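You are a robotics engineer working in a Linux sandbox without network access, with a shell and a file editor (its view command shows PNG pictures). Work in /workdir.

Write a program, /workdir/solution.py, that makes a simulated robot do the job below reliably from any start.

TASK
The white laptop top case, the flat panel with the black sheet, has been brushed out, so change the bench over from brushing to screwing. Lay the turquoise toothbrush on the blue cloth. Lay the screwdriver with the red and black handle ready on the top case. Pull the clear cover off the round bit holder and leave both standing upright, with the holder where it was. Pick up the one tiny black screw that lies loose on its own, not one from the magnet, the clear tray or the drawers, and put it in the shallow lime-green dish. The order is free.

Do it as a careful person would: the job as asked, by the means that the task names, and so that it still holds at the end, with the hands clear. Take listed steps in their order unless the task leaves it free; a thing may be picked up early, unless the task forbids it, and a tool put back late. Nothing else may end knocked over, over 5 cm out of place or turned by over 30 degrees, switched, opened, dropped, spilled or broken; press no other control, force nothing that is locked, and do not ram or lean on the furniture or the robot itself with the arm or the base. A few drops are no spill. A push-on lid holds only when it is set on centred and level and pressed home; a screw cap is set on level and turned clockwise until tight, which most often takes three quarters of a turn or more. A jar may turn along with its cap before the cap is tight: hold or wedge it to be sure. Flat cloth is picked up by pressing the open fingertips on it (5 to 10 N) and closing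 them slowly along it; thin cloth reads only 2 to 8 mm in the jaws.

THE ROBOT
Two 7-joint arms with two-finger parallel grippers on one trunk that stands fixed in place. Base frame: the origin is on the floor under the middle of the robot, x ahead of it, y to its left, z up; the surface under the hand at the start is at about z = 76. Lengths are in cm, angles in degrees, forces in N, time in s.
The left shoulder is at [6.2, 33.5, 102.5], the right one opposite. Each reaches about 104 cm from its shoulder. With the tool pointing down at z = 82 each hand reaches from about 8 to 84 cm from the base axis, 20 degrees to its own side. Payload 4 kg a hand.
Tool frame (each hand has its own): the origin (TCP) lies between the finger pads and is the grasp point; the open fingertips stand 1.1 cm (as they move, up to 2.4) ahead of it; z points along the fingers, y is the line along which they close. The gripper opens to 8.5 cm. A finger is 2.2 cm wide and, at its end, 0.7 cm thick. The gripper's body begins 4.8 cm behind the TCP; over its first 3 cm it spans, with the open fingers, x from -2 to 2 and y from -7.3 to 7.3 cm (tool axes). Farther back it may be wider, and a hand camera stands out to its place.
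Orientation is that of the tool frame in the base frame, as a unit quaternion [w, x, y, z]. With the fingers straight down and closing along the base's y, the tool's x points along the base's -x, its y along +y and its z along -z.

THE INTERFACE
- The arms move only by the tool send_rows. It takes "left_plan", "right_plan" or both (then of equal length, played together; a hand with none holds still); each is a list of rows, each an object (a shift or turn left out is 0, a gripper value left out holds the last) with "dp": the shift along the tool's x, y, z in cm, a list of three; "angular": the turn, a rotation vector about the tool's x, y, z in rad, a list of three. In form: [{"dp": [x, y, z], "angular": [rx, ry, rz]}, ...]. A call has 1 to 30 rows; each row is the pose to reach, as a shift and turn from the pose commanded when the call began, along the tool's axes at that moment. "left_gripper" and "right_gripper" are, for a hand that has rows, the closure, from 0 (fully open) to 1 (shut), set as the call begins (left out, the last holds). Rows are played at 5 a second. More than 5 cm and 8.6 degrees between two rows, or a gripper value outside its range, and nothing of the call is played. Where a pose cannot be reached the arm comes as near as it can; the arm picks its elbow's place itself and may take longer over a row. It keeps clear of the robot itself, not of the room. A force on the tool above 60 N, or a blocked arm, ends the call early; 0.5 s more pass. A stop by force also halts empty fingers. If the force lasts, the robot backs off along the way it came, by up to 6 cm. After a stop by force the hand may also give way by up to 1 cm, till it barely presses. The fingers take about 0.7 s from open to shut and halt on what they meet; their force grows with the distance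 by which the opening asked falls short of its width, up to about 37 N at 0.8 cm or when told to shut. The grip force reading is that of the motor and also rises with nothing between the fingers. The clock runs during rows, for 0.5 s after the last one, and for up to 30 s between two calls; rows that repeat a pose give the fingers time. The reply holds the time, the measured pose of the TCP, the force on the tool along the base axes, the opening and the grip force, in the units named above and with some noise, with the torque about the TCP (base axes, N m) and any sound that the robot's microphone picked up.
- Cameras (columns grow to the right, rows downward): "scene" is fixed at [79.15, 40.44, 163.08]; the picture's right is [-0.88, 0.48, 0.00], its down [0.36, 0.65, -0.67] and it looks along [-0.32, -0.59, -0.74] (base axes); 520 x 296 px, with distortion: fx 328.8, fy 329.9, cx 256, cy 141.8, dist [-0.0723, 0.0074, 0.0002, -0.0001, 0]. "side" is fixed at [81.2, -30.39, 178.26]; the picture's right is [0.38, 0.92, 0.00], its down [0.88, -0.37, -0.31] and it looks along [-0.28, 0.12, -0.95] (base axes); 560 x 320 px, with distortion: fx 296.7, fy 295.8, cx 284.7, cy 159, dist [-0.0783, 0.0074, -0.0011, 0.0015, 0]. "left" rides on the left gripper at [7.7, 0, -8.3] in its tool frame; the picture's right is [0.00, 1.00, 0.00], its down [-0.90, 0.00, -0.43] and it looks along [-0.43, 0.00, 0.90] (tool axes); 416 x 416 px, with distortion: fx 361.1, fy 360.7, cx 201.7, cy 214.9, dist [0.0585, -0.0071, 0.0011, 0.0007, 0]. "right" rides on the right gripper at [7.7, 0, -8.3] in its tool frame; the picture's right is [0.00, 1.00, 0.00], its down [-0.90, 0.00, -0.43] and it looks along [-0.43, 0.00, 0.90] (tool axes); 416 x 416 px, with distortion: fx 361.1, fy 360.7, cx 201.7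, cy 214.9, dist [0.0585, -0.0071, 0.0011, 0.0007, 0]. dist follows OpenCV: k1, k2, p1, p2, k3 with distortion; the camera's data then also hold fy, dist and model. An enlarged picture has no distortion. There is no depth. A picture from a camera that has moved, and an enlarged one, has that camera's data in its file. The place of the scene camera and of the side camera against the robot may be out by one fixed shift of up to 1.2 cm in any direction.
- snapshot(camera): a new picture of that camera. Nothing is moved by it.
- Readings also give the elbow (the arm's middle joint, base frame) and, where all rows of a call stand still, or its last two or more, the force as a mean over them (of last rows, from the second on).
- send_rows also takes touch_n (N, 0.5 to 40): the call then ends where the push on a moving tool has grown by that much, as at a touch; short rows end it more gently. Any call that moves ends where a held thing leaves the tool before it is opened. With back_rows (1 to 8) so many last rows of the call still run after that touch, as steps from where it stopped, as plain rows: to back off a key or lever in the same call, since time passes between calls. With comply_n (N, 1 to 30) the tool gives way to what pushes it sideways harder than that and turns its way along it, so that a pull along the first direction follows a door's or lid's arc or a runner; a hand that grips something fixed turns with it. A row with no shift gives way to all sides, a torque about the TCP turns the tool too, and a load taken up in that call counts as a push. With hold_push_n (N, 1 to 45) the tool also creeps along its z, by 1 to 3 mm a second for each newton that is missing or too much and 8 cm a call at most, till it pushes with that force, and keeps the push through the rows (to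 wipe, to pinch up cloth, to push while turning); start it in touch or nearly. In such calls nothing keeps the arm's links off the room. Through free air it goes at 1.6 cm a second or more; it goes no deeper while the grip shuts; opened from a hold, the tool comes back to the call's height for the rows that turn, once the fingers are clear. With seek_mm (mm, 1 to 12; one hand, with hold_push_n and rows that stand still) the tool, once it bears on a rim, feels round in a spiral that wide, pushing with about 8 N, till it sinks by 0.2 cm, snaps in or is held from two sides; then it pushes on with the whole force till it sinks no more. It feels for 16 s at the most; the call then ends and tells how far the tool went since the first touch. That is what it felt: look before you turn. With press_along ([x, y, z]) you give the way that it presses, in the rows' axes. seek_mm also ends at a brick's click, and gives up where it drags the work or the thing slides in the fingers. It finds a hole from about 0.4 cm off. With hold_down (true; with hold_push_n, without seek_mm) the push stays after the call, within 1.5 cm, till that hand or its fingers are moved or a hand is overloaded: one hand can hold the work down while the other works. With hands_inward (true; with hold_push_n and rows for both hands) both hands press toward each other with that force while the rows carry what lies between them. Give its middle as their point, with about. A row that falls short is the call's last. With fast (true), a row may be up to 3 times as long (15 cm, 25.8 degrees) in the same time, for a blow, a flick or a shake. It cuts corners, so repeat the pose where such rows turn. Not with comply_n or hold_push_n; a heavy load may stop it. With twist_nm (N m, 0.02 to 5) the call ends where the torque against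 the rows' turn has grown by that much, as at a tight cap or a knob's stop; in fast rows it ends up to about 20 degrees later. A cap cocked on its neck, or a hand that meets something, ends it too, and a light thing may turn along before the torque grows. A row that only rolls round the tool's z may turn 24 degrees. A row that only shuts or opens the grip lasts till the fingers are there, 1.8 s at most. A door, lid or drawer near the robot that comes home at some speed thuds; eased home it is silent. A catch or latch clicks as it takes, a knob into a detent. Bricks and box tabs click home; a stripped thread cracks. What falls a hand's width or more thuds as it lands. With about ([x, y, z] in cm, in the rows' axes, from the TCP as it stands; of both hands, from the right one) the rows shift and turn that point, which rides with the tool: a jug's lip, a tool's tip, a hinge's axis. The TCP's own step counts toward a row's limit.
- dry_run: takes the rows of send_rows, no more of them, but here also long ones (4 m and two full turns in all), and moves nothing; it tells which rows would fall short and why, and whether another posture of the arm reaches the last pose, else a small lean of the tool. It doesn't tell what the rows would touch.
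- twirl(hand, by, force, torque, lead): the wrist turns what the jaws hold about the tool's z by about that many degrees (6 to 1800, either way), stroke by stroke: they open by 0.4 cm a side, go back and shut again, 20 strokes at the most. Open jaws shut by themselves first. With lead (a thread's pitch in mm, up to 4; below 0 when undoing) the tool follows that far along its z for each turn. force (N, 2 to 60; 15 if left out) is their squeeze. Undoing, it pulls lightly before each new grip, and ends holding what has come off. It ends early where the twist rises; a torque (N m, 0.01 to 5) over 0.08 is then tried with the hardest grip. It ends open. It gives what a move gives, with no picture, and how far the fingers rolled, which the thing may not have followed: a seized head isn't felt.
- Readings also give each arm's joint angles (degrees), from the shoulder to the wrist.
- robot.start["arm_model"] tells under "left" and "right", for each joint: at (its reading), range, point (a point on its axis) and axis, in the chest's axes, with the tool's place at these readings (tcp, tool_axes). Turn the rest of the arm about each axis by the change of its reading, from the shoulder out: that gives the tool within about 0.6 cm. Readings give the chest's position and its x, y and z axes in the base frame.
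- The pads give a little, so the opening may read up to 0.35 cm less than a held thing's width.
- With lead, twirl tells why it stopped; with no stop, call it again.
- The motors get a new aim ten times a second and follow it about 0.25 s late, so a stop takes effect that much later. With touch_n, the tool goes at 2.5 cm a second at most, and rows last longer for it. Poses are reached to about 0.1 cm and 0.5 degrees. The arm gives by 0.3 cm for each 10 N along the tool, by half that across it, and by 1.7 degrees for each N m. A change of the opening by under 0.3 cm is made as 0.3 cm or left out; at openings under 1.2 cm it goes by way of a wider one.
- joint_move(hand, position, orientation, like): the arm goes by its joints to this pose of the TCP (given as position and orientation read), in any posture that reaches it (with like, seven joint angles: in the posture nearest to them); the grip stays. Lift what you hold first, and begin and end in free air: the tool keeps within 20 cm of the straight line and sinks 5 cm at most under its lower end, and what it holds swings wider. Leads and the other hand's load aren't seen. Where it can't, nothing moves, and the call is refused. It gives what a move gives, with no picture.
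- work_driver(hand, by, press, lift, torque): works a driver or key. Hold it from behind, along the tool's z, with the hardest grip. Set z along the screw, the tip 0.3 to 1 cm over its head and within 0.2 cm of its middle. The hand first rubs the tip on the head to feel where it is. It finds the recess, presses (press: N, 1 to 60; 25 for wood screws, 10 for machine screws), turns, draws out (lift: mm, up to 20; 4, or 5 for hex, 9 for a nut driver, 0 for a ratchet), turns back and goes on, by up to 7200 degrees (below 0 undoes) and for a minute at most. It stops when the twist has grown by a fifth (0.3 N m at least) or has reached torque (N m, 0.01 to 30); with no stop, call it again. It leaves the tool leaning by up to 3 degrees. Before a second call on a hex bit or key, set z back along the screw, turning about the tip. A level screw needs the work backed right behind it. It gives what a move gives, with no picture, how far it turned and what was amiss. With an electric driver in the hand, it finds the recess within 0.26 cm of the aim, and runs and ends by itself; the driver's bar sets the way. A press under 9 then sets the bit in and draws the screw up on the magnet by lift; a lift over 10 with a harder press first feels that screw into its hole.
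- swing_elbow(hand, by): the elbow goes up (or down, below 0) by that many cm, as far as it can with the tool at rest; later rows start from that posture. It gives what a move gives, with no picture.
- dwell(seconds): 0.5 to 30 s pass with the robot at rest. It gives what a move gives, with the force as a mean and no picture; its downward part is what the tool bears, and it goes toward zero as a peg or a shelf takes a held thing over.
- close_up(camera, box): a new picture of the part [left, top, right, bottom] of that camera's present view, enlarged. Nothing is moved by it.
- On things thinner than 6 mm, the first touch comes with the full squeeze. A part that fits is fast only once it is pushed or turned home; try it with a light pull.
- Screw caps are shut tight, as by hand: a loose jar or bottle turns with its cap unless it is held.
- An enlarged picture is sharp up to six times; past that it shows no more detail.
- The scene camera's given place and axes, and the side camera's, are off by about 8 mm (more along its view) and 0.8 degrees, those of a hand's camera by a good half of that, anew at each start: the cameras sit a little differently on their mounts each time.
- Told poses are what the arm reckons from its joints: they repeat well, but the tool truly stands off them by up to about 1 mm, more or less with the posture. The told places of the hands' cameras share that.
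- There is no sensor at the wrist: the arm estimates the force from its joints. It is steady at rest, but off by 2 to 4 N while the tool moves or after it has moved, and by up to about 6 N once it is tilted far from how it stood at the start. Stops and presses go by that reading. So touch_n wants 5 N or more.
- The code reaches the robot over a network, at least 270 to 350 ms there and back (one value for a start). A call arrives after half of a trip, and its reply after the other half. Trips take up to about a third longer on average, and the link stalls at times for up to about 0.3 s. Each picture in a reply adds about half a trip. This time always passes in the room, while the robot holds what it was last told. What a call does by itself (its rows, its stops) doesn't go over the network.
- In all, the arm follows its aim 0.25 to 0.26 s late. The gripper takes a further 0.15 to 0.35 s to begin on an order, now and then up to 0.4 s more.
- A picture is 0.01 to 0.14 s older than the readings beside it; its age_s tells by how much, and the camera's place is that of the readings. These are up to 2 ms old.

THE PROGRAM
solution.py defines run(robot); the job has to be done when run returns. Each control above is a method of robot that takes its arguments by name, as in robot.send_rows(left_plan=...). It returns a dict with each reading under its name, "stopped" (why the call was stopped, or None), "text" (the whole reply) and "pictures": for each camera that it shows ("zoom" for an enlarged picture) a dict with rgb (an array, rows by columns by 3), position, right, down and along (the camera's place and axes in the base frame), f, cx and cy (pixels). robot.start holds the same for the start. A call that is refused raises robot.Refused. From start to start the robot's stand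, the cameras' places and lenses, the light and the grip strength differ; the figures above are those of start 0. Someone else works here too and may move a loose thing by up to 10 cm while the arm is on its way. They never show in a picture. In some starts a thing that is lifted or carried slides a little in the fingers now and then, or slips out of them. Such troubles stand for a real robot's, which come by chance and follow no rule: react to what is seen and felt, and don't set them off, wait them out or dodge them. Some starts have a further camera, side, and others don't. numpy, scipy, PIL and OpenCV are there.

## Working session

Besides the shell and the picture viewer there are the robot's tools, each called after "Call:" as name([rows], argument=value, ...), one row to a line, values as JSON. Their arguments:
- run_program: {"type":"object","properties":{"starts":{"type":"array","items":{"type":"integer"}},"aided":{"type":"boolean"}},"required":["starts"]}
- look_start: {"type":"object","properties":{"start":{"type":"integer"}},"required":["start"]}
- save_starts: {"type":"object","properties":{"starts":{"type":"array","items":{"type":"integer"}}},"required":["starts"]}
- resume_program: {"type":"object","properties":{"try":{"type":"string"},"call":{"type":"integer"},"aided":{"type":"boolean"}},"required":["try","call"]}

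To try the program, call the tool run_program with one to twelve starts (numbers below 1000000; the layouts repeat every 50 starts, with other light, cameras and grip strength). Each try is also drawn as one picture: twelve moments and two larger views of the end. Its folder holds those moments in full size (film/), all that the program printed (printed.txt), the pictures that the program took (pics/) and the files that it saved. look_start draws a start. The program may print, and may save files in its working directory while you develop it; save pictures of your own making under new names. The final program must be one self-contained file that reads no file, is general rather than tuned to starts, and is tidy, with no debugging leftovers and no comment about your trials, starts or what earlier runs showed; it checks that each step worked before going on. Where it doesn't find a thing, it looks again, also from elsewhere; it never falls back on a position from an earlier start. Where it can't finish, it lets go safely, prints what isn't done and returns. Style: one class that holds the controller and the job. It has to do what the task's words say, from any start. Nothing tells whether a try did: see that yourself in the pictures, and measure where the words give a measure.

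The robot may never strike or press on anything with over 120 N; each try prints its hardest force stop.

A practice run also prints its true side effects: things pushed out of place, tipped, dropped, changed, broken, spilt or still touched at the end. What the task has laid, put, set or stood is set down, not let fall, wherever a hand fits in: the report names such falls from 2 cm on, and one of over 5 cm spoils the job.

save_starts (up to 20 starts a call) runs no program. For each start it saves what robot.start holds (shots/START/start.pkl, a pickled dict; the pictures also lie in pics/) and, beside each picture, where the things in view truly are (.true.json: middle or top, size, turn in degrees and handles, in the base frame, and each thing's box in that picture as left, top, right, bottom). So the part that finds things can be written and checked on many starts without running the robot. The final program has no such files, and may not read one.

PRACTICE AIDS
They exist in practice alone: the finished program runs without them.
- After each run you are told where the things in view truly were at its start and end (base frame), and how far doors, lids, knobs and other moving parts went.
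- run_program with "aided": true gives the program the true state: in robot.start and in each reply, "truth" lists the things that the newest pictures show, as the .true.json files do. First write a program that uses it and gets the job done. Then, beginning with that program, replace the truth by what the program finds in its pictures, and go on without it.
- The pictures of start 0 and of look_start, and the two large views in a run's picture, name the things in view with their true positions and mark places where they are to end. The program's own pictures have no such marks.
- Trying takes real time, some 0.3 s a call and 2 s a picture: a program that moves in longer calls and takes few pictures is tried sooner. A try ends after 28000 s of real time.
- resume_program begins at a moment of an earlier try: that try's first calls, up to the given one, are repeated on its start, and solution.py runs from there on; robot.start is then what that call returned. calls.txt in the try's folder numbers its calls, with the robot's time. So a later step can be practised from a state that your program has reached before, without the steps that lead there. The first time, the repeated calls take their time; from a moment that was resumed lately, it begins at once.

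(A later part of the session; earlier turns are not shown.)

View /tmp/m.png

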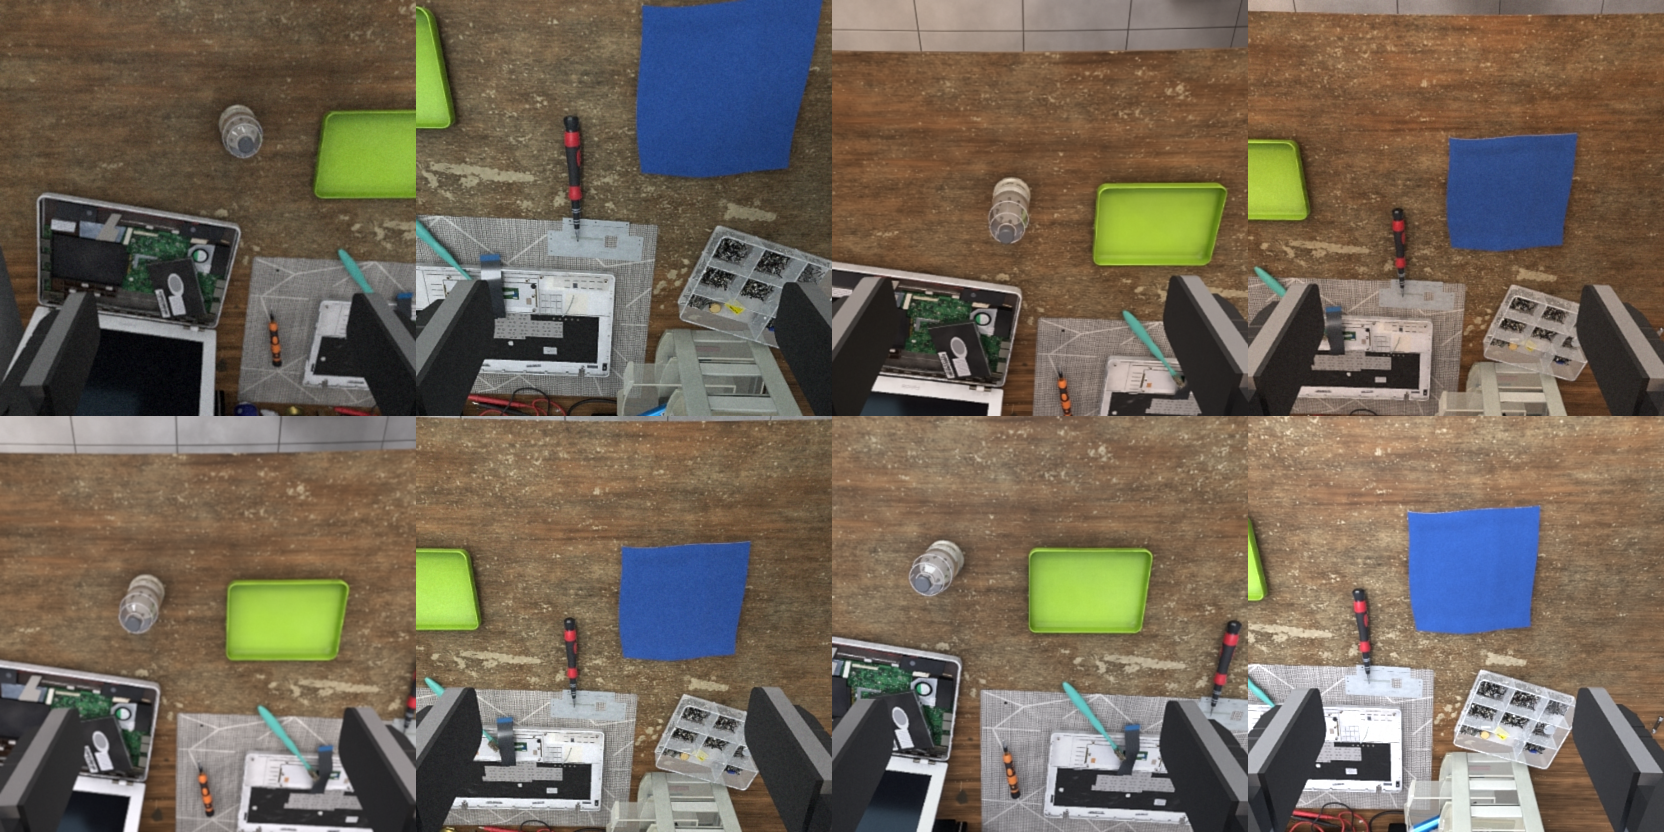

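View /tmp/s.png

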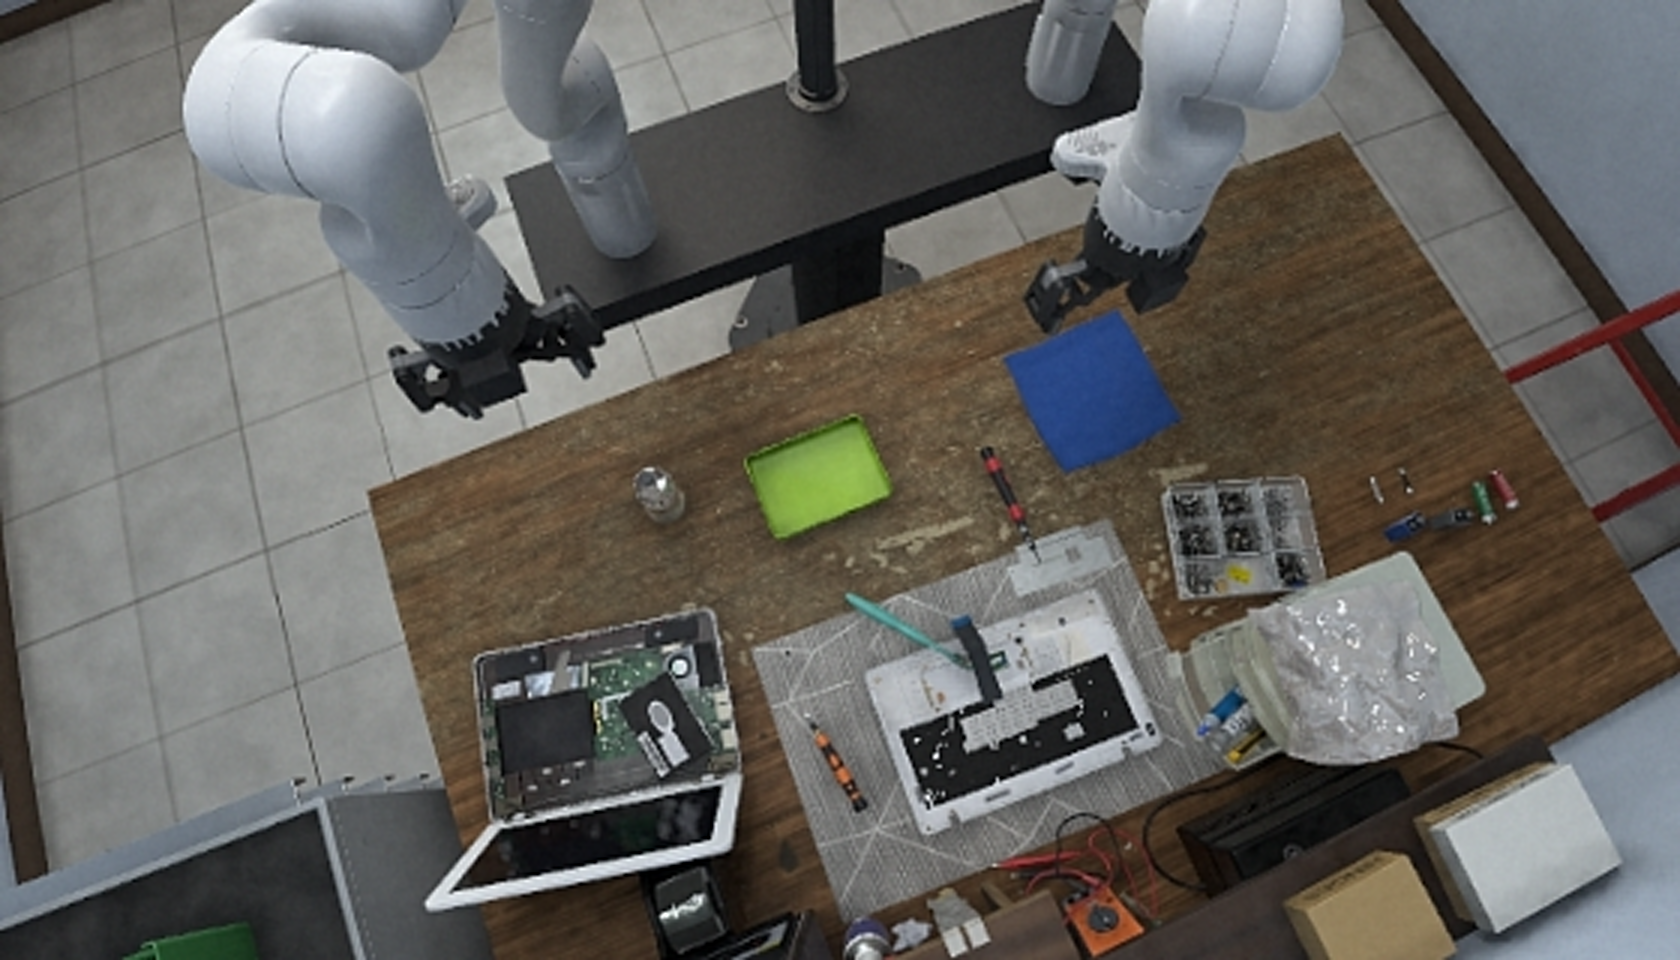

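View /tmp/s2.png

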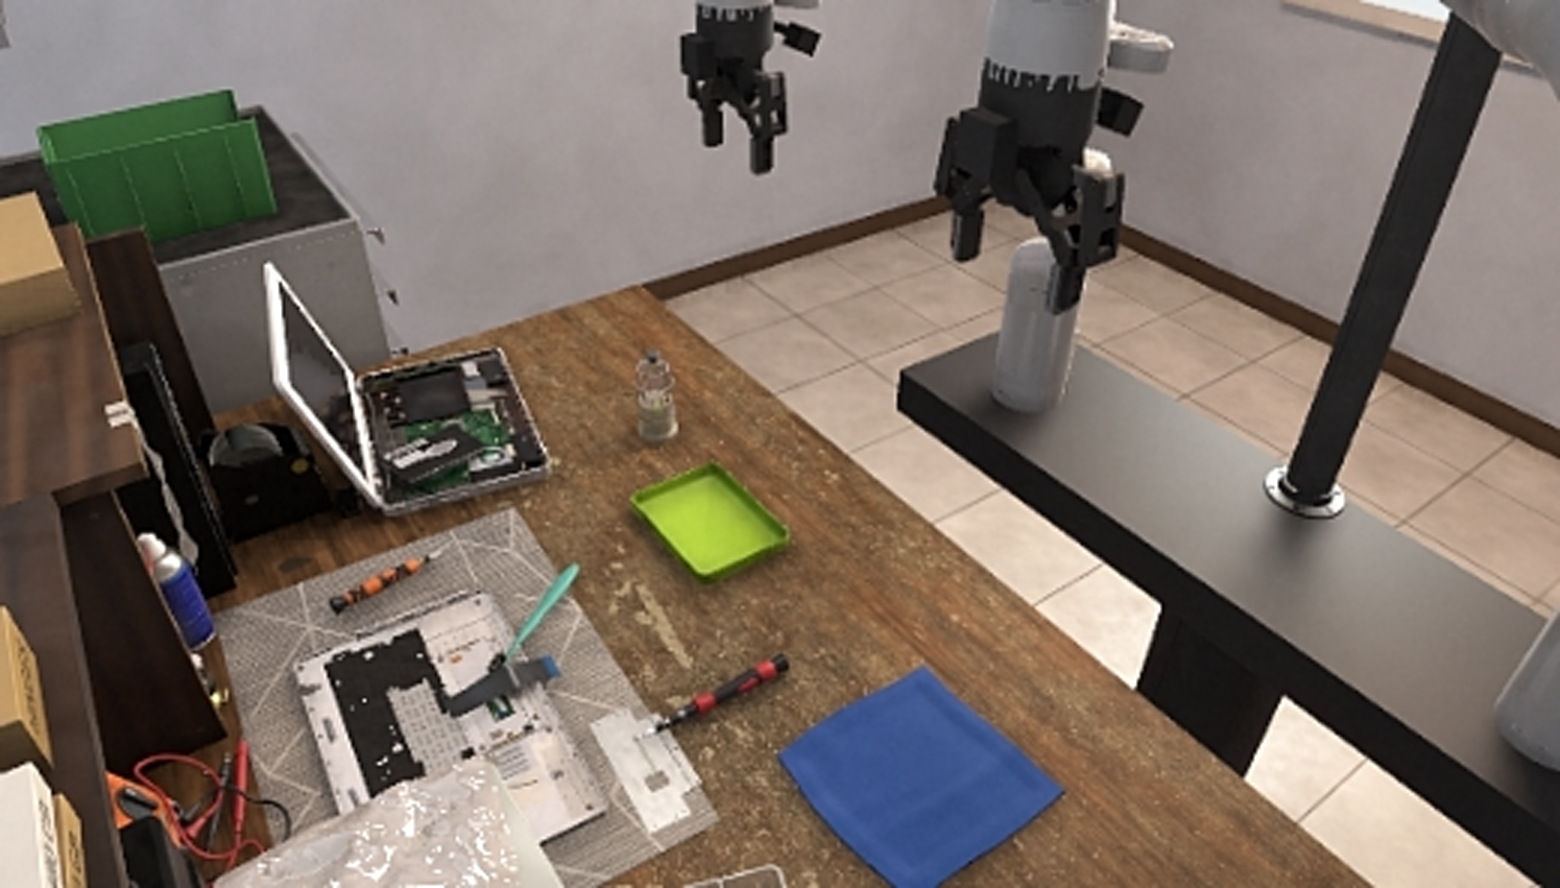

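Call:
look_start(start=4)

```text
clock: 0.0
left_position: [54.26, 2.32, 107.36]
left_orientation: [0.001, 0.0, 1.0, 0.0]
left_ft_force: [0.0, 0.0, 0.0]
left_wrist_torque: [0.0, 0.0, 0.0]
left_grip_width: 8.53
left_gripper_force: 0.1
left_joint angles: [25.7, 38.9, -16.9, 46.9, 10.7, 95.2, 142.0]
left_elbow: [30.02, 22.09, 135.29]
right_position: [44.31, -40.44, 109.17]
right_orientation: [0.001, 0.0, 1.0, 0.0]
right_ft_force: [0.0, 0.0, 0.0]
right_wrist_torque: [0.0, 0.0, 0.0]
right_grip_width: 8.53
right_gripper_force: 0.1
right_joint angles: [44.2, 22.7, 81.3, 87.8, -22.5, 88.7, -143.0]
right_elbow: [18.79, -22.13, 141.11]
chest position: [0.01, 0.0, 102.48]
chest axes: [[1.0, -0.0002, 0.0], [0.0002, 1.0, 0.0], [0.0, 0.0, 1.0]]
pictures: runs/004_start4/pics/000_scene.png, runs/004_start4/pics/000_right.png, runs/004_start4/pics/000_left.png, runs/004_start4/pics/000_side.png
```

```bash
cd /workdir; cat > /tmp/a.py <<'E'
import pickle,numpy as np,cv2,json,glob
def ray(p,u,v):
    K=np.array([[p['f'],0,p['cx']],[0,p.get('fy',p['f']),p['cy']],[0,0,1]])
    x,y=cv2.undistortPoints(np.array([[[u,v]]],float),K,np.array(p.get('dist',np.zeros(5))))[0,0]
    return p['right']*x+p['down']*y+p['along']
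def hit(p,u,v,z):
    r=ray(p,u,v);return p['position']+r*(z-p['position'][2])/r[2]
d=pickle.load(open('shots/0/start.pkl','rb'))
print(hit(d['pictures']['right'],277,270,76.2))
print(hit(d['pictures']['right'],254,257,76.2))
print(hit(d['pictures']['side'],787/3,653/3,76.2))
for f in glob.glob('shots/*/pics/*.true.json'):
    j=json.load(open(f))
    for t in j['things']:
        if 'bit' in t['name'] and 'driver' in t['name'] or 'screw' in t['name'] and 'driver' not in t['name'] and 'tray' not in t['name']: print(f,t)
    if set(j)!={'time_s','things'}: print(j.keys())
E
python3 /tmp/a.py
```

```text
[ 68.70852946 -32.34865086  76.2       ]
[ 66.40866313 -35.95147521  76.2       ]
[ 67.4723402  -32.94092444  76.2       ]
shots/6/pics/000_side.true.json {'name': 'driver bit', 'centre': [46.0, -38.6, 80.9], 'size': [0.4, 0.3, 2.0], 'yaw': -90.0, 'tilt': 0, 'foot_top_z': [79.9, 81.9]}
shots/6/pics/000_side.true.json {'name': 'driver bit', 'centre': [47.4, -40.0, 80.9], 'size': [0.4, 0.3, 2.0], 'yaw': -90.0, 'tilt': 0, 'foot_top_z': [79.9, 81.9]}
shots/6/pics/000_side.true.json {'name': 'driver bit', 'centre': [46.0, -41.4, 80.9], 'size': [0.4, 0.3, 2.0], 'yaw': -90.0, 'tilt': 0, 'foot_top_z': [79.9, 81.9]}
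shots/6/pics/000_scene.true.json {'name': 'driver bit', 'centre': [46.0, -38.6, 80.9], 'size': [0.4, 0.3, 2.0], 'yaw': -90.0, 'tilt': 0, 'foot_top_z': [79.9, 81.9]}
shots/6/pics/000_scene.true.json {'name': 'driver bit', 'centre': [47.4, -40.0, 80.9], 'size': [0.4, 0.3, 2.0], 'yaw': -90.0, 'tilt': 0, 'foot_top_z': [79.9, 81.9]}
shots/6/pics/000_scene.true.json {'name': 'driver bit', 'centre': [46.0, -41.4, 80.9], 'size': [0.4, 0.3, 2.0], 'yaw': -90.0, 'tilt': 0, 'foot_top_z': [79.9, 81.9]}
shots/6/pics/000_right.true.json {'name': 'driver bit', 'centre': [46.0, -38.6, 80.9], 'size': [0.4, 0.3, 2.0], 'yaw': -90.0, 'tilt': 0, 'foot_top_z': [79.9, 81.9], 'box': [118, 144, 124, 151]}
shots/6/pics/000_right.true.json {'name': 'driver bit', 'centre': [47.4, -40.0, 80.9], 'size': [0.4, 0.3, 2.0], 'yaw': -90.0, 'tilt': 0, 'foot_top_z': [79.9, 81.9], 'box': [104, 159, 110, 166]}
shots/6/pics/000_right.true.json {'name': 'driver bit', 'centre': [46.0, -41.4, 80.9], 'size': [0.4, 0.3, 2.0], 'yaw': -90.0, 'tilt': 0, 'foot_top_z': [79.9, 81.9], 'box': [86, 144, 93, 151]}
shots/6/pics/000_left.true.json {'name': 'driver bit', 'centre': [46.0, -38.6, 80.9], 'size': [0.4, 0.3, 2.0], 'yaw': -90.0, 'tilt': 0, 'foot_top_z': [79.9, 81.9]}
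shots/6/pics/000_left.true.json {'name': 'driver bit', 'centre': [47.4, -40.0, 80.9], 'size': [0.4, 0.3, 2.0], 'yaw': -90.0, 'tilt': 0, 'foot_top_z': [79.9, 81.9]}
shots/6/pics/000_left.true.json {'name': 'driver bit', 'centre': [46.0, -41.4, 80.9], 'size': [0.4, 0.3, 2.0], 'yaw': -90.0, 'tilt': 0, 'foot_top_z': [79.9, 81.9]}
shots/38/pics/000_side.true.json {'name': 'driver bit', 'centre': [46.0, -46.4, 80.9], 'size': [0.4, 0.3, 2.0], 'yaw': -90.0, 'tilt': 0, 'foot_top_z': [79.9, 81.9]}
shots/38/pics/000_side.true.json {'name': 'driver bit', 'centre': [46.0, -43.6, 80.9], 'size': [0.4, 0.3, 2.0], 'yaw': -90.0, 'tilt': 0, 'foot_top_z': [79.9, 81.9]}
shots/38/pics/000_scene.true.json {'name': 'driver bit', 'centre': [46.0, -46.4, 80.9], 'size': [0.4, 0.3, 2.0], 'yaw': -90.0, 'tilt': 0, 'foot_top_z': [79.9, 81.9]}
shots/38/pics/000_scene.true.json {'name': 'driver bit', 'centre': [46.0, -43.6, 80.9], 'size': [0.4, 0.3, 2.0], 'yaw': -90.0, 'tilt': 0, 'foot_top_z': [79.9, 81.9]}
shots/38/pics/000_right.true.json {'name': 'driver bit', 'centre': [46.0, -46.4, 80.9], 'size': [0.4, 0.3, 2.0], 'yaw': -90.0, 'tilt': 0, 'foot_top_z': [79.9, 81.9], 'box': [253, 140, 258, 146]}
shots/38/pics/000_right.true.json {'name': 'driver bit', 'centre': [46.0, -43.6, 80.9], 'size': [0.4, 0.3, 2.0], 'yaw': -90.0, 'tilt': 0, 'foot_top_z': [79.9, 81.9], 'box': [283, 139, 289, 146]}
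shots/38/pics/000_left.true.json {'name': 'driver bit', 'centre': [46.0, -46.4, 80.9], 'size': [0.4, 0.3, 2.0], 'yaw': -90.0, 'tilt': 0, 'foot_top_z': [79.9, 81.9]}
shots/38/pics/000_left.true.json {'name': 'driver bit', 'centre': [46.0, -43.6, 80.9], 'size': [0.4, 0.3, 2.0], 'yaw': -90.0, 'tilt': 0, 'foot_top_z': [79.9, 81.9]}
shots/28/pics/000_side.true.json {'name': 'driver bit', 'centre': [52.0, -44.0, 80.9], 'size': [0.4, 0.3, 2.0], 'yaw': -90.0, 'tilt': 0, 'foot_top_z': [79.9, 81.9]}
shots/28/pics/000_scene.true.json {'name': 'driver bit', 'centre': [52.0, -44.0, 80.9], 'size': [0.4, 0.3, 2.0], 'yaw': -90.0, 'tilt': 0, 'foot_top_z': [79.9, 81.9]}
shots/28/pics/000_right.true.json {'name': 'driver bit', 'centre': [52.0, -44.0, 80.9], 'size': [0.4, 0.3, 2.0], 'yaw': -90.0, 'tilt': 0, 'foot_top_z': [79.9, 81.9], 'box': [107, 223, 112, 230]}
shots/28/pics/000_left.true.json {'name': 'driver bit', 'centre': [52.0, -44.0, 80.9], 'size': [0.4, 0.3, 2.0], 'yaw': -90.0, 'tilt': 0, 'foot_top_z': [79.9, 81.9]}
```

View /workdir/runs/004_start4/pics/000_left.png

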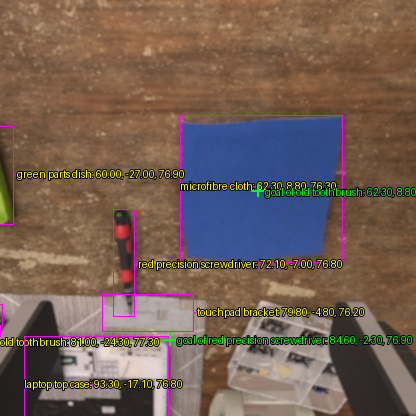

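View /workdir/runs/004_start4/pics/000_scene.png

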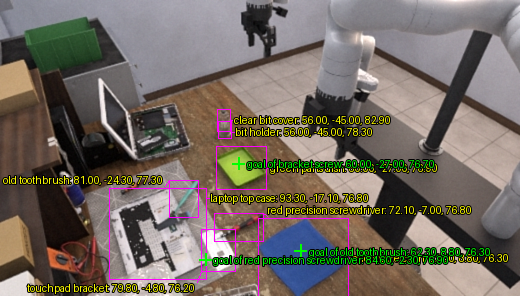

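```bash
mkdir -p /workdir/dev; cd /workdir; cat > dev/base.py <<'E'
import pickle
import cv2
import numpy as np
from scipy.spatial.transform import Rotation


def down(yaw=0.0, pitch=0.0):
    """Fingers down; yaw about the base z, pitch leans the fingers away from the camera's side."""
    return (Rotation.from_euler('z', yaw, degrees=True) * Rotation.from_euler('y', 180 - pitch, degrees=True)).as_matrix()


class Base:
    def __init__(self, robot):
        self.robot = robot
        self.state = dict(robot.start)
        self.n = 0

    def note(self, reply):
        self.state.update(reply)
        return reply

    def pose(self, hand):
        w, x, y, z = self.state[hand + '_orientation']
        return np.array(self.state[hand + '_position'], float), Rotation.from_quat([x, y, z, w]).as_matrix()

    def move(self, hand, position=None, axes=None, step=3.0, grip=None, hold=0, **kw):
        p, R = self.pose(hand)
        position = p if position is None else np.asarray(position, float)
        axes = R if axes is None else axes
        for _ in range(8):
            p, R = self.pose(hand)
            dp = R.T @ (position - p)
            rv = Rotation.from_matrix(R.T @ axes).as_rotvec()
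            n = int(max(1, np.ceil(np.linalg.norm(dp) / step), np.ceil(np.degrees(np.linalg.norm(rv)) / 7)))
            rows = [{'dp': (dp * i / n).tolist(), 'angular': (rv * i / n).tolist()} for i in range(1, n + 1)]
            rows = (rows + [rows[-1]] * hold)[:30]
            a = {hand + '_plan': rows}
            if grip is not None:
                a[hand + '_gripper'] = grip
            r = self.note(self.robot.send_rows(**a, **kw))
            if r['stopped'] or n <= 30:
                break
        p, R = self.pose(hand)
        print('move', hand, position.round(2), 'err', (p - position).round(2), np.degrees(Rotation.from_matrix(R.T @ axes).magnitude()).round(2), 'F', r[hand + '_ft_force'], 'w', r[hand + '_grip_width'], r[hand + '_gripper_force'], r['stopped'], r[hand + '_joint angles'], 't', r['clock'])
        return r

    def keep(self, r, name):
        self.n += 1
        pickle.dump(r, open(f'{self.n:02d}_{name}.pkl', 'wb'))
        for c, p in r['pictures'].items():
            cv2.imwrite(f'{self.n:02d}_{name}_{c}.png', p['rgb'][..., ::-1])
        return r

    def snap(self, cam, name):
        return self.keep(self.robot.snapshot(camera=cam), name)['pictures'][cam]

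    def zoom(self, cam, pic, point, half, name):
        u, v = project(pic, point)
        h, w = pic['rgb'].shape[:2]
        u = np.clip(u, half, w - half); v = np.clip(v, half, h - half)
        return self.keep(self.robot.close_up(camera=cam, box=[int(u - half), int(v - half), int(u + half), int(v + half)]), name)['pictures']['zoom']


def project(p, X):
    d = np.asarray(X, float) - p['position']
    z = d @ p['along']
    x, y = d @ p['right'] / z, d @ p['down'] / z
    k1, k2, p1, p2, k3 = p.get('dist', np.zeros(5))
    r2 = x * x + y * y
    s = 1 + k1 * r2 + k2 * r2 * r2
    return np.stack([p['cx'] + p['f'] * (x * s + 2 * p1 * x * y + p2 * (r2 + 2 * x * x)), p['cy'] + p.get('fy', p['f']) * (y * s + p1 * (r2 + 2 * y * y) + 2 * p2 * x * y)], -1)


def truth(r, name):
    t = r['truth']
    t = t['things'] if isinstance(t, dict) else t
    return next((x for x in t if x['name'] == name), None)
E
cat > dev/e1.py <<'E'

def run(robot):
    b = Base(robot)
    H = np.array(truth(robot.start, 'bit holder')['centre']); H[2] = 76
    S = H + [22.5, 7.6, 0.2]
    r = b.move('right', S + [0, 0, 14], down())
    print(r['text']); print(r.keys(), r['pictures'].keys())
    p = b.snap('right', 'screw14')
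    z = b.zoom('right', p, S, 52, 'screw14z')
    print({k: (v if k != 'rgb' else v.shape) for k, v in z.items()})
    r = b.move('right', S + [0, 0, 5], down(), grip=0.8, hold=3)
    p = b.snap('right', 'screw5')
    r = robot.close_up(camera='right', box=[150, 200, 260, 310]); b.keep(r, 'sz'); print(r['text'], r['truth'])
    b.move('right', S + [0, 0, 20], down(), grip=0)
    b.move('right', H + [24, 20, 18], down(0, 0))
    p = b.snap('right', 'brush')
    b.zoom('right', p, H + [25, 20.7, 1], 110, 'brushz')
    b.move('right', H + [24, 30, 22], down(0, 0))
    p = b.snap('right', 'case')
    b.zoom('right', p, H + [37, 34, 1], 110, 'casez')
    b.move('right', H + [-8, 0, 25], down(0, 0))
    b.move('right', H + [-8, 0, 8], down(0, 35))
    p = b.snap('right', 'holder')
    b.zoom('right', p, H + [0, 0, 5], 130, 'holderz')
    p = b.snap('scene', 'scene')
    b.zoom('scene', p, H + [0, 0, 5], 25, 'holderzs')
    b.zoom('scene', p, H + [-12, 0, 15], 50, 'handzs')
    b.move('right', H + [-8, 0, 25], down(0, 0))
    b.move('right', H + [5, 0, 17], down(0, -20))
    p = b.snap('right', 'holdertop')
    b.zoom('right', p, H + [0, 0, 8], 90, 'holdertopz')
    b.move('left', H + [14, 38, 12], down(0, 0))
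    p = b.snap('left', 'driver')
E
cat dev/base.py dev/e1.py > solution.py
```

```text
(no output)
```

Call:
run_program(starts=[0], aided=true)

```text
start 0: the program ran to its end; ended at 30 s after 26 calls; force stops 0; side effects: none; picture: runs/005_start0/film.png
truly, at the start (base frame, cm): old toothbrush middle [71.0, -19.3, 77.3], turned 37.0 degrees; microfibre cloth middle [52.3, 13.8, 76.3], its own corners [[43.4, 22.0, 76.3], [44.1, 5.4, 76.3], [60.7, 5.8, 76.3], [60.1, 22.4, 76.3]], 100% lying open; red precision screwdriver middle [62.1, -2.0, 76.8], turned -90.0 degrees; laptop top case middle [83.3, -12.1, 76.8], turned -93.0 degrees; bit holder middle [46.0, -40.0, 78.3], turned -90.0 degrees; green parts dish middle [50.0, -22.0, 76.9], turned -90.0 degrees; clear bit cover middle [46.0, -40.0, 82.9], turned -90.0 degrees; touchpad bracket middle [69.8, 0.2, 76.2], turned -94.0 degrees; antistatic wrap middle [92.2, 13.1, 99.3], its own corners [[87.0, 22.0, 100.5], [83.3, 8.7, 96.1], [97.2, 6.9, 93.3], [100.8, 19.3, 99.5]], 70% lying open; top tower drawer middle [91.5, 16.5, 96.7], slid to 0.0 (shut 0.0, open 9.5); laptop fan middle [64.9, -44.8, 77.2], turned to -0.0 degrees (shut 0.0, open 360.0); vibration motor middle [78.6, 16.4, 76.7], turned -177.0 degrees; screw tray middle [76.3, 21.0, 77.6], turned -109.0 degrees; keyboard ribbon middle [76.8, -13.5, 77.2], its own corners [[71.8, -12.2, 76.5], [71.8, -14.6, 76.9], [81.8, -14.9, 77.0], [82.0, -12.5, 77.0]], 100% lying open; fourth tower drawer middle [91.5, 16.3, 92.0], slid to 0.0 (shut 0.0, open 9.5); steel fixing tab middle [79.9, 15.0, 76.5], turned -30.0 degrees
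truly, at the end (base frame, cm): old toothbrush middle [71.0, -19.3, 77.3], turned 37.0 degrees; microfibre cloth middle [52.3, 13.8, 76.3], its own corners [[43.4, 22.0, 76.3], [44.1, 5.4, 76.3], [60.7, 5.8, 76.3], [60.1, 22.4, 76.3]], 100% lying open; red precision screwdriver middle [62.1, -2.0, 76.8], turned -90.0 degrees; laptop top case middle [83.3, -12.1, 76.8], turned -93.0 degrees; bit holder middle [46.0, -40.0, 78.3], turned -90.0 degrees; green parts dish middle [50.0, -22.0, 76.9], turned -90.0 degrees; clear bit cover middle [46.0, -40.0, 82.9], turned -90.0 degrees; driver bit middle [47.4, -40.0, 80.9], turned -90.0 degrees; driver bit middle [47.0, -39.0, 80.9], turned -90.0 degrees; driver bit middle [47.0, -41.0, 80.9], turned -90.0 degrees; driver bit middle [46.0, -38.6, 80.9], turned -90.0 degrees; driver bit middle [46.0, -41.4, 80.9], turned -90.0 degrees; driver bit middle [45.0, -39.0, 80.9], turned -90.0 degrees; driver bit middle [45.0, -41.0, 80.9], turned -90.0 degrees; driver bit middle [44.6, -40.0, 80.9], turned -90.0 degrees; touchpad bracket middle [69.8, 0.2, 76.2], turned -94.0 degrees
truly, parts that move: top tower drawer slides from 0 (shut) to 95 (open) mm: 0 at the start, 0 to 0 on the way, 0 at the end; laptop fan turns from 0 (shut) to 360 (open) degrees: -0 at the start, -0 to -0 on the way, -0 at the end; fourth tower drawer slides from 0 (shut) to 95 (open) mm: 0 at the start, 0 to 0 on the way, 0 at the end; laptop lid turns from 0 (shut) to 130 (open) degrees: 108.5 at the start, 108.5 to 108.5 on the way, 108.5 at the end; tape roll turns from 0 (shut) to 360 (open) degrees: -0 at the start, -0 to -0 on the way, -0 at the end
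 [64.9, -44.8, 77.2], 'now': -0.0, 'shut_open': [0.0, 360.0]}, {'name': 'orange precision screwdriver', 'centre': [80.9, -32.6, 76.8], 'size': [1.6, 1.6, 12.1], 'yaw': 99.0, 'tilt': 91, 'foot_top_z': [75.9, 77.7]}, {'name': 'hard drive', 'centre': [70.4, -48.2, 77.8], 'size': [7.0, 10.0, 0.8], 'yaw': -78.0, 'tilt': 4, 'foot_top_z': [76.9, 78.7]}, {'name': 'card reader', 'centre': [80.7, -46.8, 76.7], 'size': [4.0, 2.2, 1.4], 'yaw': -100.0, 'tilt': 0, 'foot_top_z': [76.0, 77.4]}, {'name': 'keyboard ribbon', 'centre': [76.8, -13.5, 77.2], 'corners': [[82.0, -12.5, 77.0], [71.8, -12.2, 76.5], [71.8, -14.6, 76.9], [81.8, -14.9, 77.0]], 'top_z': 78.1, 'own_corners': [[71.8, -12.2, 76.5], [71.8, -14.6, 76.9], [81.8, -14.9, 77.0], [82.0, -12.5, 77.0]], 'lies_open': 1.0}, {'name': 'opened laptop', 'centre': [66.7, -54.3, 76.9], 'size': [27.9, 18.6, 1.8], 'yaw': -100.0, 'tilt': 0, 'foot_top_z': [76.0, 77.8]}, {'name': 'woven work mat', 'centre': [82.3, -15.0, 76.1], 'size': [45.0, 31.1, 0.1], 'yaw': -92.0, 'tilt': 0, 'foot_top_z': [76.0, 76.1]}, {'name': 'clear bit cover', 'centre': [46.0, -40.0, 82.9], 'size': [4.3, 4.3, 8.2], 'yaw': -90.0, 'tilt': 0, 'foot_top_z': [78.8, 87.0]}, {'name': 'tape dispenser', 'centre': [87.6, -51.1, 81.0], 'size': [7.4, 10.6, 10.1], 'yaw': -90.0, 'tilt': 0, 'foot_top_z': [76.0, 86.1]}]
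move right [ 68.5 -32.4  96.2] err [ 0.04 -0.19  0.02] 0.26 F [-1.3, -0.4, 1.5] w 8.53 0.0 None [18.3, 53.2, 52.1, 49.9, -39.5, 90.5, -161.1] t 8.8
move right [ 70. -20.  94.] err [ 0.    0.04 -0.06] 0.41 F [-1.5, -2.6, 0.7] w 8.53 0.1 None [26.4, 58.7, 52.0, 41.3, -42.1, 92.7, -175.0] t 10.5
move right [ 70. -10.  98.] err [-0.05 -5.23 -2.16] 0.26 F [-1.8, -2.0, 2.2] w 8.53 0.1 None [31.8, 70.4, 99.3, 34.1, -86.4, 111.3, -175.4] t 13.4
move right [ 38. -40. 101.] err [ 0.05 -0.09  0.06] 0.43 F [-0.5, -1.6, 1.8] w 8.47 0.2 None [50.6, 43.0, 111.1, 109.6, -39.9, 89.5, -112.1] t 17.9
move right [ 38. -40.  84.] err [-0.1  -0.11  5.16] 10.77 F [-0.5, -0.1, 2.7] w 8.53 0.1 None [49.5, 35.5, 102.9, 145.0, -74.5, 55.5, -76.0] t 19.8
move right [ 38. -40. 101.] err [0.04 0.04 0.02] 0.38 F [-1.5, -0.8, 1.3] w 8.53 0.1 None [51.4, 43.3, 111.3, 109.7, -39.7, 89.0, -112.8] t 23.9
move right [ 51. -40.  93.] err [-0.05  0.1  -0.08] 0.66 F [-0.3, -0.8, 1.8] w 8.53 0.2 None [26.3, 60.9, 81.6, 74.8, -45.1, 104.3, -131.2] t 26.0
move left [60. -2. 88.] err [-0.01 -0.05  0.02] 0.11 F [-1.4, -1.0, 1.6] w 8.53 0.0 None [28.1, 54.7, -12.6, 51.0, 10.7, 75.2, 141.7] t 29.4
```

```bash
cd /workdir/runs/005_start0; ls . pics film; cut -c1-1500 printed.txt | head -40; cat calls.txt | cut -c1-200 | head -30
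cat > /workdir/dev/mont.py <<'E'
import sys,cv2,numpy as np
out=sys.argv[1]; cols=int(sys.argv[2]); size=int(sys.argv[3]); fs=sys.argv[4:]
ims=[]
for f in fs:
    im=cv2.imread(f); s=size/max(im.shape[:2]); im=cv2.resize(im,None,fx=s,fy=s,interpolation=cv2.INTER_CUBIC if s>1 else cv2.INTER_AREA)
    c=np.zeros((size,size,3),np.uint8); c[:im.shape[0],:im.shape[1]]=im[:size,:size]
    cv2.putText(c,'/'.join(f.split('/')[-2:])[-44:-4],(3,13),0,0.42,(0,255,255),1); ims.append(c)
while len(ims)%cols: ims.append(np.zeros_like(ims[0]))
cv2.imwrite(out,np.vstack([np.hstack(ims[i:i+cols]) for i in range(0,len(ims),cols)]))
E
python3 - <<'E'
import pickle,glob
th={}
for f in sorted(glob.glob('**/*.pkl',recursive=True)):
    for t in pickle.load(open(f,'rb'))['truth']: th[t['name']]=t
for n,t in th.items(): print(n,{k:v for k,v in t.items() if k in('centre','size','yaw','tilt','foot_top_z')})
E
```

```text
.:
01_screw14.pkl
01_screw14_right.png
02_screw14z.pkl
02_screw14z_zoom.png
03_screw5.pkl
03_screw5_right.png
04_sz.pkl
04_sz_zoom.png
05_brush.pkl
05_brush_right.png
06_brushz.pkl
06_brushz_zoom.png
07_case.pkl
07_case_right.png
08_casez.pkl
08_casez_zoom.png
09_holder.pkl
09_holder_right.png
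10_holderz.pkl
10_holderz_zoom.png
11_scene.pkl
11_scene_scene.png
12_holderzs.pkl
12_holderzs_zoom.png
13_handzs.pkl
13_handzs_zoom.png
14_holdertop.pkl
14_holdertop_right.png
15_holdertopz.pkl
15_holdertopz_zoom.png
16_driver.pkl
16_driver_left.png
calls.txt
film
film.png
pics
printed.txt
solution.py

film:
00_0s.png
01_6s.png
02_6s.png
03_11s.png
04_11s.png
05_18s.png
06_18s.png
07_21s.png
08_21s.png
09_26s.png
10_26s.png
11_30s.png

pics:
000_left.json
000_left.png
000_right.json
000_right.png
000_scene.json
000_scene.png
000_side.json
000_side.png
002_right.json
002_right.png
003_zoom.json
003_zoom.png
006_right.json
006_right.png
007_zoom.json
007_zoom.png
010_right.json
010_right.png
011_zoom.json
011_zoom.png
014_right.json
014_right.png
015_zoom.json
015_zoom.png
019_right.json
019_right.png
020_zoom.json
020_zoom.png
021_scene.json
021_scene.png
022_zoom.json
022_zoom.png
023_zoom.json
023_zoom.png
026_right.json
026_right.png
028_zoom.json
028_zoom.png
030_left.json
030_left.png
move right [ 68.5 -32.4  90.2] err [ 0.01  0.   -0.02] 0.2 F [-2.1, -0.9, 2.1] w 8.53 0.1 None [20.2, 56.1, 51.5, 56.7, -40.8, 82.8, -158.9] t 3.1
clock: 3.1
left_position: [54.25, 3.76, 109.06]
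left_orientation: [0.001, 0.0, 1.0, 0.0]
left_ft_force: [-0.7, 0.5, -0.5]
left_wrist_torque: [-0.16, -0.03, -0.07]
left_grip_width: 8.53
left_gripper_force: 0.0
left_joint angles: [26.1, 37.4, -12.7, 46.0, 7.7, 97.1, 144.8]
left_elbow: [29.1, 22.28, 136.0]
right_position: [68.51, -32.4, 90.18]
right_orientation: [-0.001, 0.001, 1.0, -0.001]
right_ft_force: [-2.1, -0.9, 2.1]
right_wrist_torque: [0.23, -0.19, 0.24]
right_grip_width: 8.53
right_gripper_force: 0.1
right_joint angles: [20.2, 56.1, 51.5, 56.7, -40.8, 82.8, -158.9]
right_elbow: [39.28, -21.59, 125.49]
right joints allow a turn about the tool's z of: [20.0, -360.0]
chest position: [-0.01, 0.0, 102.48]
chest axes: [[1.0, 0.0, 0.0], [0.0, 1.0, 0.0], [0.0, 0.0, 1.0]]
dict_keys(['stopped', 'text', 'clock', 'left_position', 'left_orientation', 'left_ft_force', 'left_wrist_torque', 'left_grip_width', 'left_gripper_force', 'left_joint angles', 'left_elbow', 'right_position', 'right_orientation', 'right_ft_force', 'right_wrist_torque', 'right_grip_width', 'right_gripper_force', 'right_joint angles', 'right_elbow', "right joints allow a turn about the tool's z of", 'chest position', 'chest axes', 'truth', 'pictures']) dict_keys([])
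{'position': array([ 60.86, -32.44,  98.43]), 'right': array([1.1e-03, 1.0e+00, 1.0e-04]), 'down': array([ 0.9016, -0.001 ,  0.4325]), 'along': array([ 4.326e-01, -4.000e-04, -9.016e-01]), 'f': 1446.1, 'cx': 206.8, 'cy': 379.4, 'age_s': 0.044, 'rgb': (416, 416, 3)}
move right [ 68.5 -32.4  81.2] err [-0.03  0.05  0.03] 0.32 F [-0.9, -1.5, 1.7] w 1.68 0.1 None [21.3, 61.8, 50.2, 63.7, -45.0, 72.4, -155.2] t 6.0
3.79 times; it has an f, cx and cy of its own [{'name': 'old toothbrush', 'centre': [71.0, -19.3, 77.3], 'size': [16.4, 1.6, 1.5], 'yaw': 37.0, 'tilt': 4, 'foot_top_z': [76.0, 78.5]}, {'name': 'microfibre cloth', 'centre': [52.3, 13.8, 76.3], 'corners': [[60.7, 5.8, 76.3], [60.1, 22.4, 76.3], [43.4, 22.0, 76.3], [44.1, 5.4, 76.3]], 'top_z': 76.5, 'own_corners': [[43.4, 22.0, 76.3], [44.1, 5.4, 76.3], [60.7, 5.8, 76.3], [60.1, 22.4, 76.3]], 'lies_open': 1.0}, {'name': 'red precision screwdriver', 'centre': [62.1, -2.0, 76.8], 'size': [1.5, 1.5, 15.6], 'yaw': -90.0, 'tilt': 90, 'foot_top_z': [76.0, 77.5]}, {'name': 'laptop top case', 'centre': [83.3, -12.1, 76.8], 'size': [28.7, 18.7, 1.4], 'yaw': -93.0, 'tilt': 0, 'foot_top_z': [76.1, 77.5]}, {'name': 'bit holder', 'centre': [46.0, -40.0, 78.3], 'size': [4.5, 4.5, 4.7], 'yaw': -90.0, 'tilt': 0, 'foot_top_z': [76.0, 80.7]}, {'name': 'bracket screw', 'centre': [68.0, -33.0, 76.3], 'size': [0.5, 0.5, 0.4], 'yaw': -90.0, 'tilt': 0, 'foot_top_z': [76.1, 76.5]}, {'name': 'green parts dish', 'centre': [50.0, -22.0, 76.9], 'size': [15.0, 11.0, 1.8], 'yaw': -90.0, 'tilt': 0, 'foot_top_z': [76.0, 77.8]}, {'name': 'laptop fan', 'centre': [64.9, -44.8, 77.2], 'moves': 'turns', 'axis': [0.0, 0.0, 1.0], 'pivot': [64.9, -44.8, 77.2], 'now': -0.0, 'shut_open': [0.0, 360.0]}, {'name': 'orange precision screwdriver', 'centre': [80.9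, -32.6, 76.8], 'size': [1.6, 1.6, 12.1], 'yaw': 99.0, 'tilt': 91, 'foot_top_z': [75.9, 77.7]}, {'name': 'hard dri
move right [ 68.5 -32.4  96.2] err [ 0.04 -0.19  0.02] 0.26 F [-1.3, -0.4, 1.5] w 8.53 0.0 None [18.3, 53.2, 52.1, 49.9, -39.5, 90.5, -161.1] t 8.8
move right [ 70. -20.  94.] err [ 0.    0.04 -0.06] 0.41 F [-1.5, -2.6, 0.7] w 8.53 0.1 None [26.4, 58.7, 52.0, 41.3, -42.1, 92.7, -175.0] t 10.5
move right [ 70. -10.  98.] err [-0.05 -5.23 -2.16] 0.26 F [-1.8, -2.0, 2.2] w 8.53 0.1 None [31.8, 70.4, 99.3, 34.1, -86.4, 111.3, -175.4] t 13.4
move right [ 38. -40. 101.] err [ 0.05 -0.09  0.06] 0.43 F [-0.5, -1.6, 1.8] w 8.47 0.2 None [50.6, 43.0, 111.1, 109.6, -39.9, 89.5, -112.1] t 17.9
move right [ 38. -40.  84.] err [-0.1  -0.11  5.16] 10.77 F [-0.5, -0.1, 2.7] w 8.53 0.1 None [49.5, 35.5, 102.9, 145.0, -74.5, 55.5, -76.0] t 19.8
move right [ 38. -40. 101.] err [0.04 0.04 0.02] 0.38 F [-1.5, -0.8, 1.3] w 8.53 0.1 None [51.4, 43.3, 111.3, 109.7, -39.7, 89.0, -112.8] t 23.9
move right [ 51. -40.  93.] err [-0.05  0.1  -0.08] 0.66 F [-0.3, -0.8, 1.8] w 8.53 0.2 None [26.3, 60.9, 81.6, 74.8, -45.1, 104.3, -131.2] t 26.0
move left [60. -2. 88.] err [-0.01 -0.05  0.02] 0.11 F [-1.4, -1.0, 1.6] w 8.53 0.0 None [28.1, 54.7, -12.6, 51.0, 10.7, 75.2, 141.7] t 29.4
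1 3.1 s send_rows
2 3.4 s snapshot
3 3.8 s close_up
4 6.0 s send_rows
5 6.3 s snapshot
6 6.8 s close_up
7 8.8 s send_rows
8 10.5 s send_rows
9 10.8 s snapshot
10 11.3 s close_up
11 13.4 s send_rows
12 13.7 s snapshot
13 14.1 s close_up
14 17.9 s send_rows
15 19.8 s send_rows
16 20.1 s snapshot
17 20.6 s close_up
18 21.1 s snapshot
19 21.5 s close_up
20 22.0 s close_up
21 23.9 s send_rows
22 26.0 s send_rows
23 26.4 s snapshot
24 26.9 s close_up
25 29.4 s send_rows
26 29.9 s snapshot
old toothbrush {'centre': [71.0, -19.3, 77.3], 'size': [16.4, 1.6, 1.5], 'yaw': 37.0, 'tilt': 4, 'foot_top_z': [76.0, 78.5]}
microfibre cloth {'centre': [52.3, 13.8, 76.3]}
red precision screwdriver {'centre': [62.1, -2.0, 76.8], 'size': [1.5, 1.5, 15.6], 'yaw': -90.0, 'tilt': 90, 'foot_top_z': [76.0, 77.5]}
laptop top case {'centre': [83.3, -12.1, 76.8], 'size': [28.7, 18.7, 1.4], 'yaw': -93.0, 'tilt': 0, 'foot_top_z': [76.1, 77.5]}
bit holder {'centre': [46.0, -40.0, 78.3], 'size': [4.5, 4.5, 4.7], 'yaw': -90.0, 'tilt': 0, 'foot_top_z': [76.0, 80.7]}
bracket screw {'centre': [68.0, -33.0, 76.3], 'size': [0.5, 0.5, 0.4], 'yaw': -90.0, 'tilt': 0, 'foot_top_z': [76.1, 76.5]}
green parts dish {'centre': [50.0, -22.0, 76.9], 'size': [15.0, 11.0, 1.8], 'yaw': -90.0, 'tilt': 0, 'foot_top_z': [76.0, 77.8]}
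laptop fan {'centre': [64.9, -44.8, 77.2]}
orange precision screwdriver {'centre': [80.9, -32.6, 76.8], 'size': [1.6, 1.6, 12.1], 'yaw': 99.0, 'tilt': 91, 'foot_top_z': [75.9, 77.7]}
hard drive {'centre': [70.4, -48.2, 77.8], 'size': [7.0, 10.0, 0.8], 'yaw': -78.0, 'tilt': 4, 'foot_top_z': [76.9, 78.7]}
card reader {'centre': [80.7, -46.8, 76.7], 'size': [4.0, 2.2, 1.4], 'yaw': -100.0, 'tilt': 0, 'foot_top_z': [76.0, 77.4]}
keyboard ribbon {'centre': [76.8, -13.5, 77.2]}
clear bit cover {'centre': [46.0, -40.0, 82.9], 'size': [4.3, 4.3, 8.2], 'yaw': -90.0, 'tilt': 0, 'foot_top_z': [78.8, 87.0]}
opened laptop {'centre': [66.7, -54.3, 76.9], 'size': [27.9, 18.6, 1.8], 'yaw': -100.0, 'tilt': 0, 'foot_top_z': [76.0, 77.8]}
woven work mat {'centre': [82.3, -15.0, 76.1], 'size': [45.0, 31.1, 0.1], 'yaw': -92.0, 'tilt': 0, 'foot_top_z': [76.0, 76.1]}
laptop lid {'centre': [78.9, -56.5, 86.6]}
tape dispenser {'centre': [87.6, -51.1, 81.0], 'size': [7.4, 10.6, 10.1], 'yaw': -90.0, 'tilt': 0, 'foot_top_z': [76.0, 86.1]}
touchpad bracket {'centre': [69.8, 0.2, 76.2], 'size': [12.2, 5.7, 0.2], 'yaw': -94.0, 'tilt': 0, 'foot_top_z': [76.1, 76.3]}
taped plastic sleeve {'centre': [95.9, -27.8, 97.7]}
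desoldering pump {'centre': [91.4, 8.9, 84.0], 'size': [1.6, 1.6, 13.3], 'yaw': -167.0, 'tilt': 76, 'foot_top_z': [81.6, 86.5]}
red test probe {'centre': [98.9, -16.6, 76.5], 'size': [1.0, 1.0, 10.1], 'yaw': 164.0, 'tilt': 89, 'foot_top_z': [75.8, 77.1]}
flux syringe {'centre': [93.2, 9.3, 84.1], 'size': [2.1, 2.1, 12.5], 'yaw': -167.0, 'tilt': 73, 'foot_top_z': [81.2, 87.0]}
black test lead {'centre': [99.9, -10.9, 76.8]}
driver bit {'centre': [44.6, -40.0, 80.9], 'size': [0.4, 0.3, 2.0], 'yaw': -90.0, 'tilt': 0, 'foot_top_z': [79.9, 81.9]}
board screw {'centre': [63.2, -48.0, 76.8], 'size': [0.5, 0.5, 0.4], 'yaw': -100.0, 'tilt': 0, 'foot_top_z': [76.6, 77.0]}
```

```bash
cd /workdir/runs/005_start0; python3 ../../dev/mont.py /tmp/m.png 3 560 01*png 02*png 03*png 04*png 05*png 06*png;  python3 ../../dev/mont.py /tmp/m2.png 3 560 07*png 08*png 10*png 12*png 15*png 16*png
```

```text
(no output)
```

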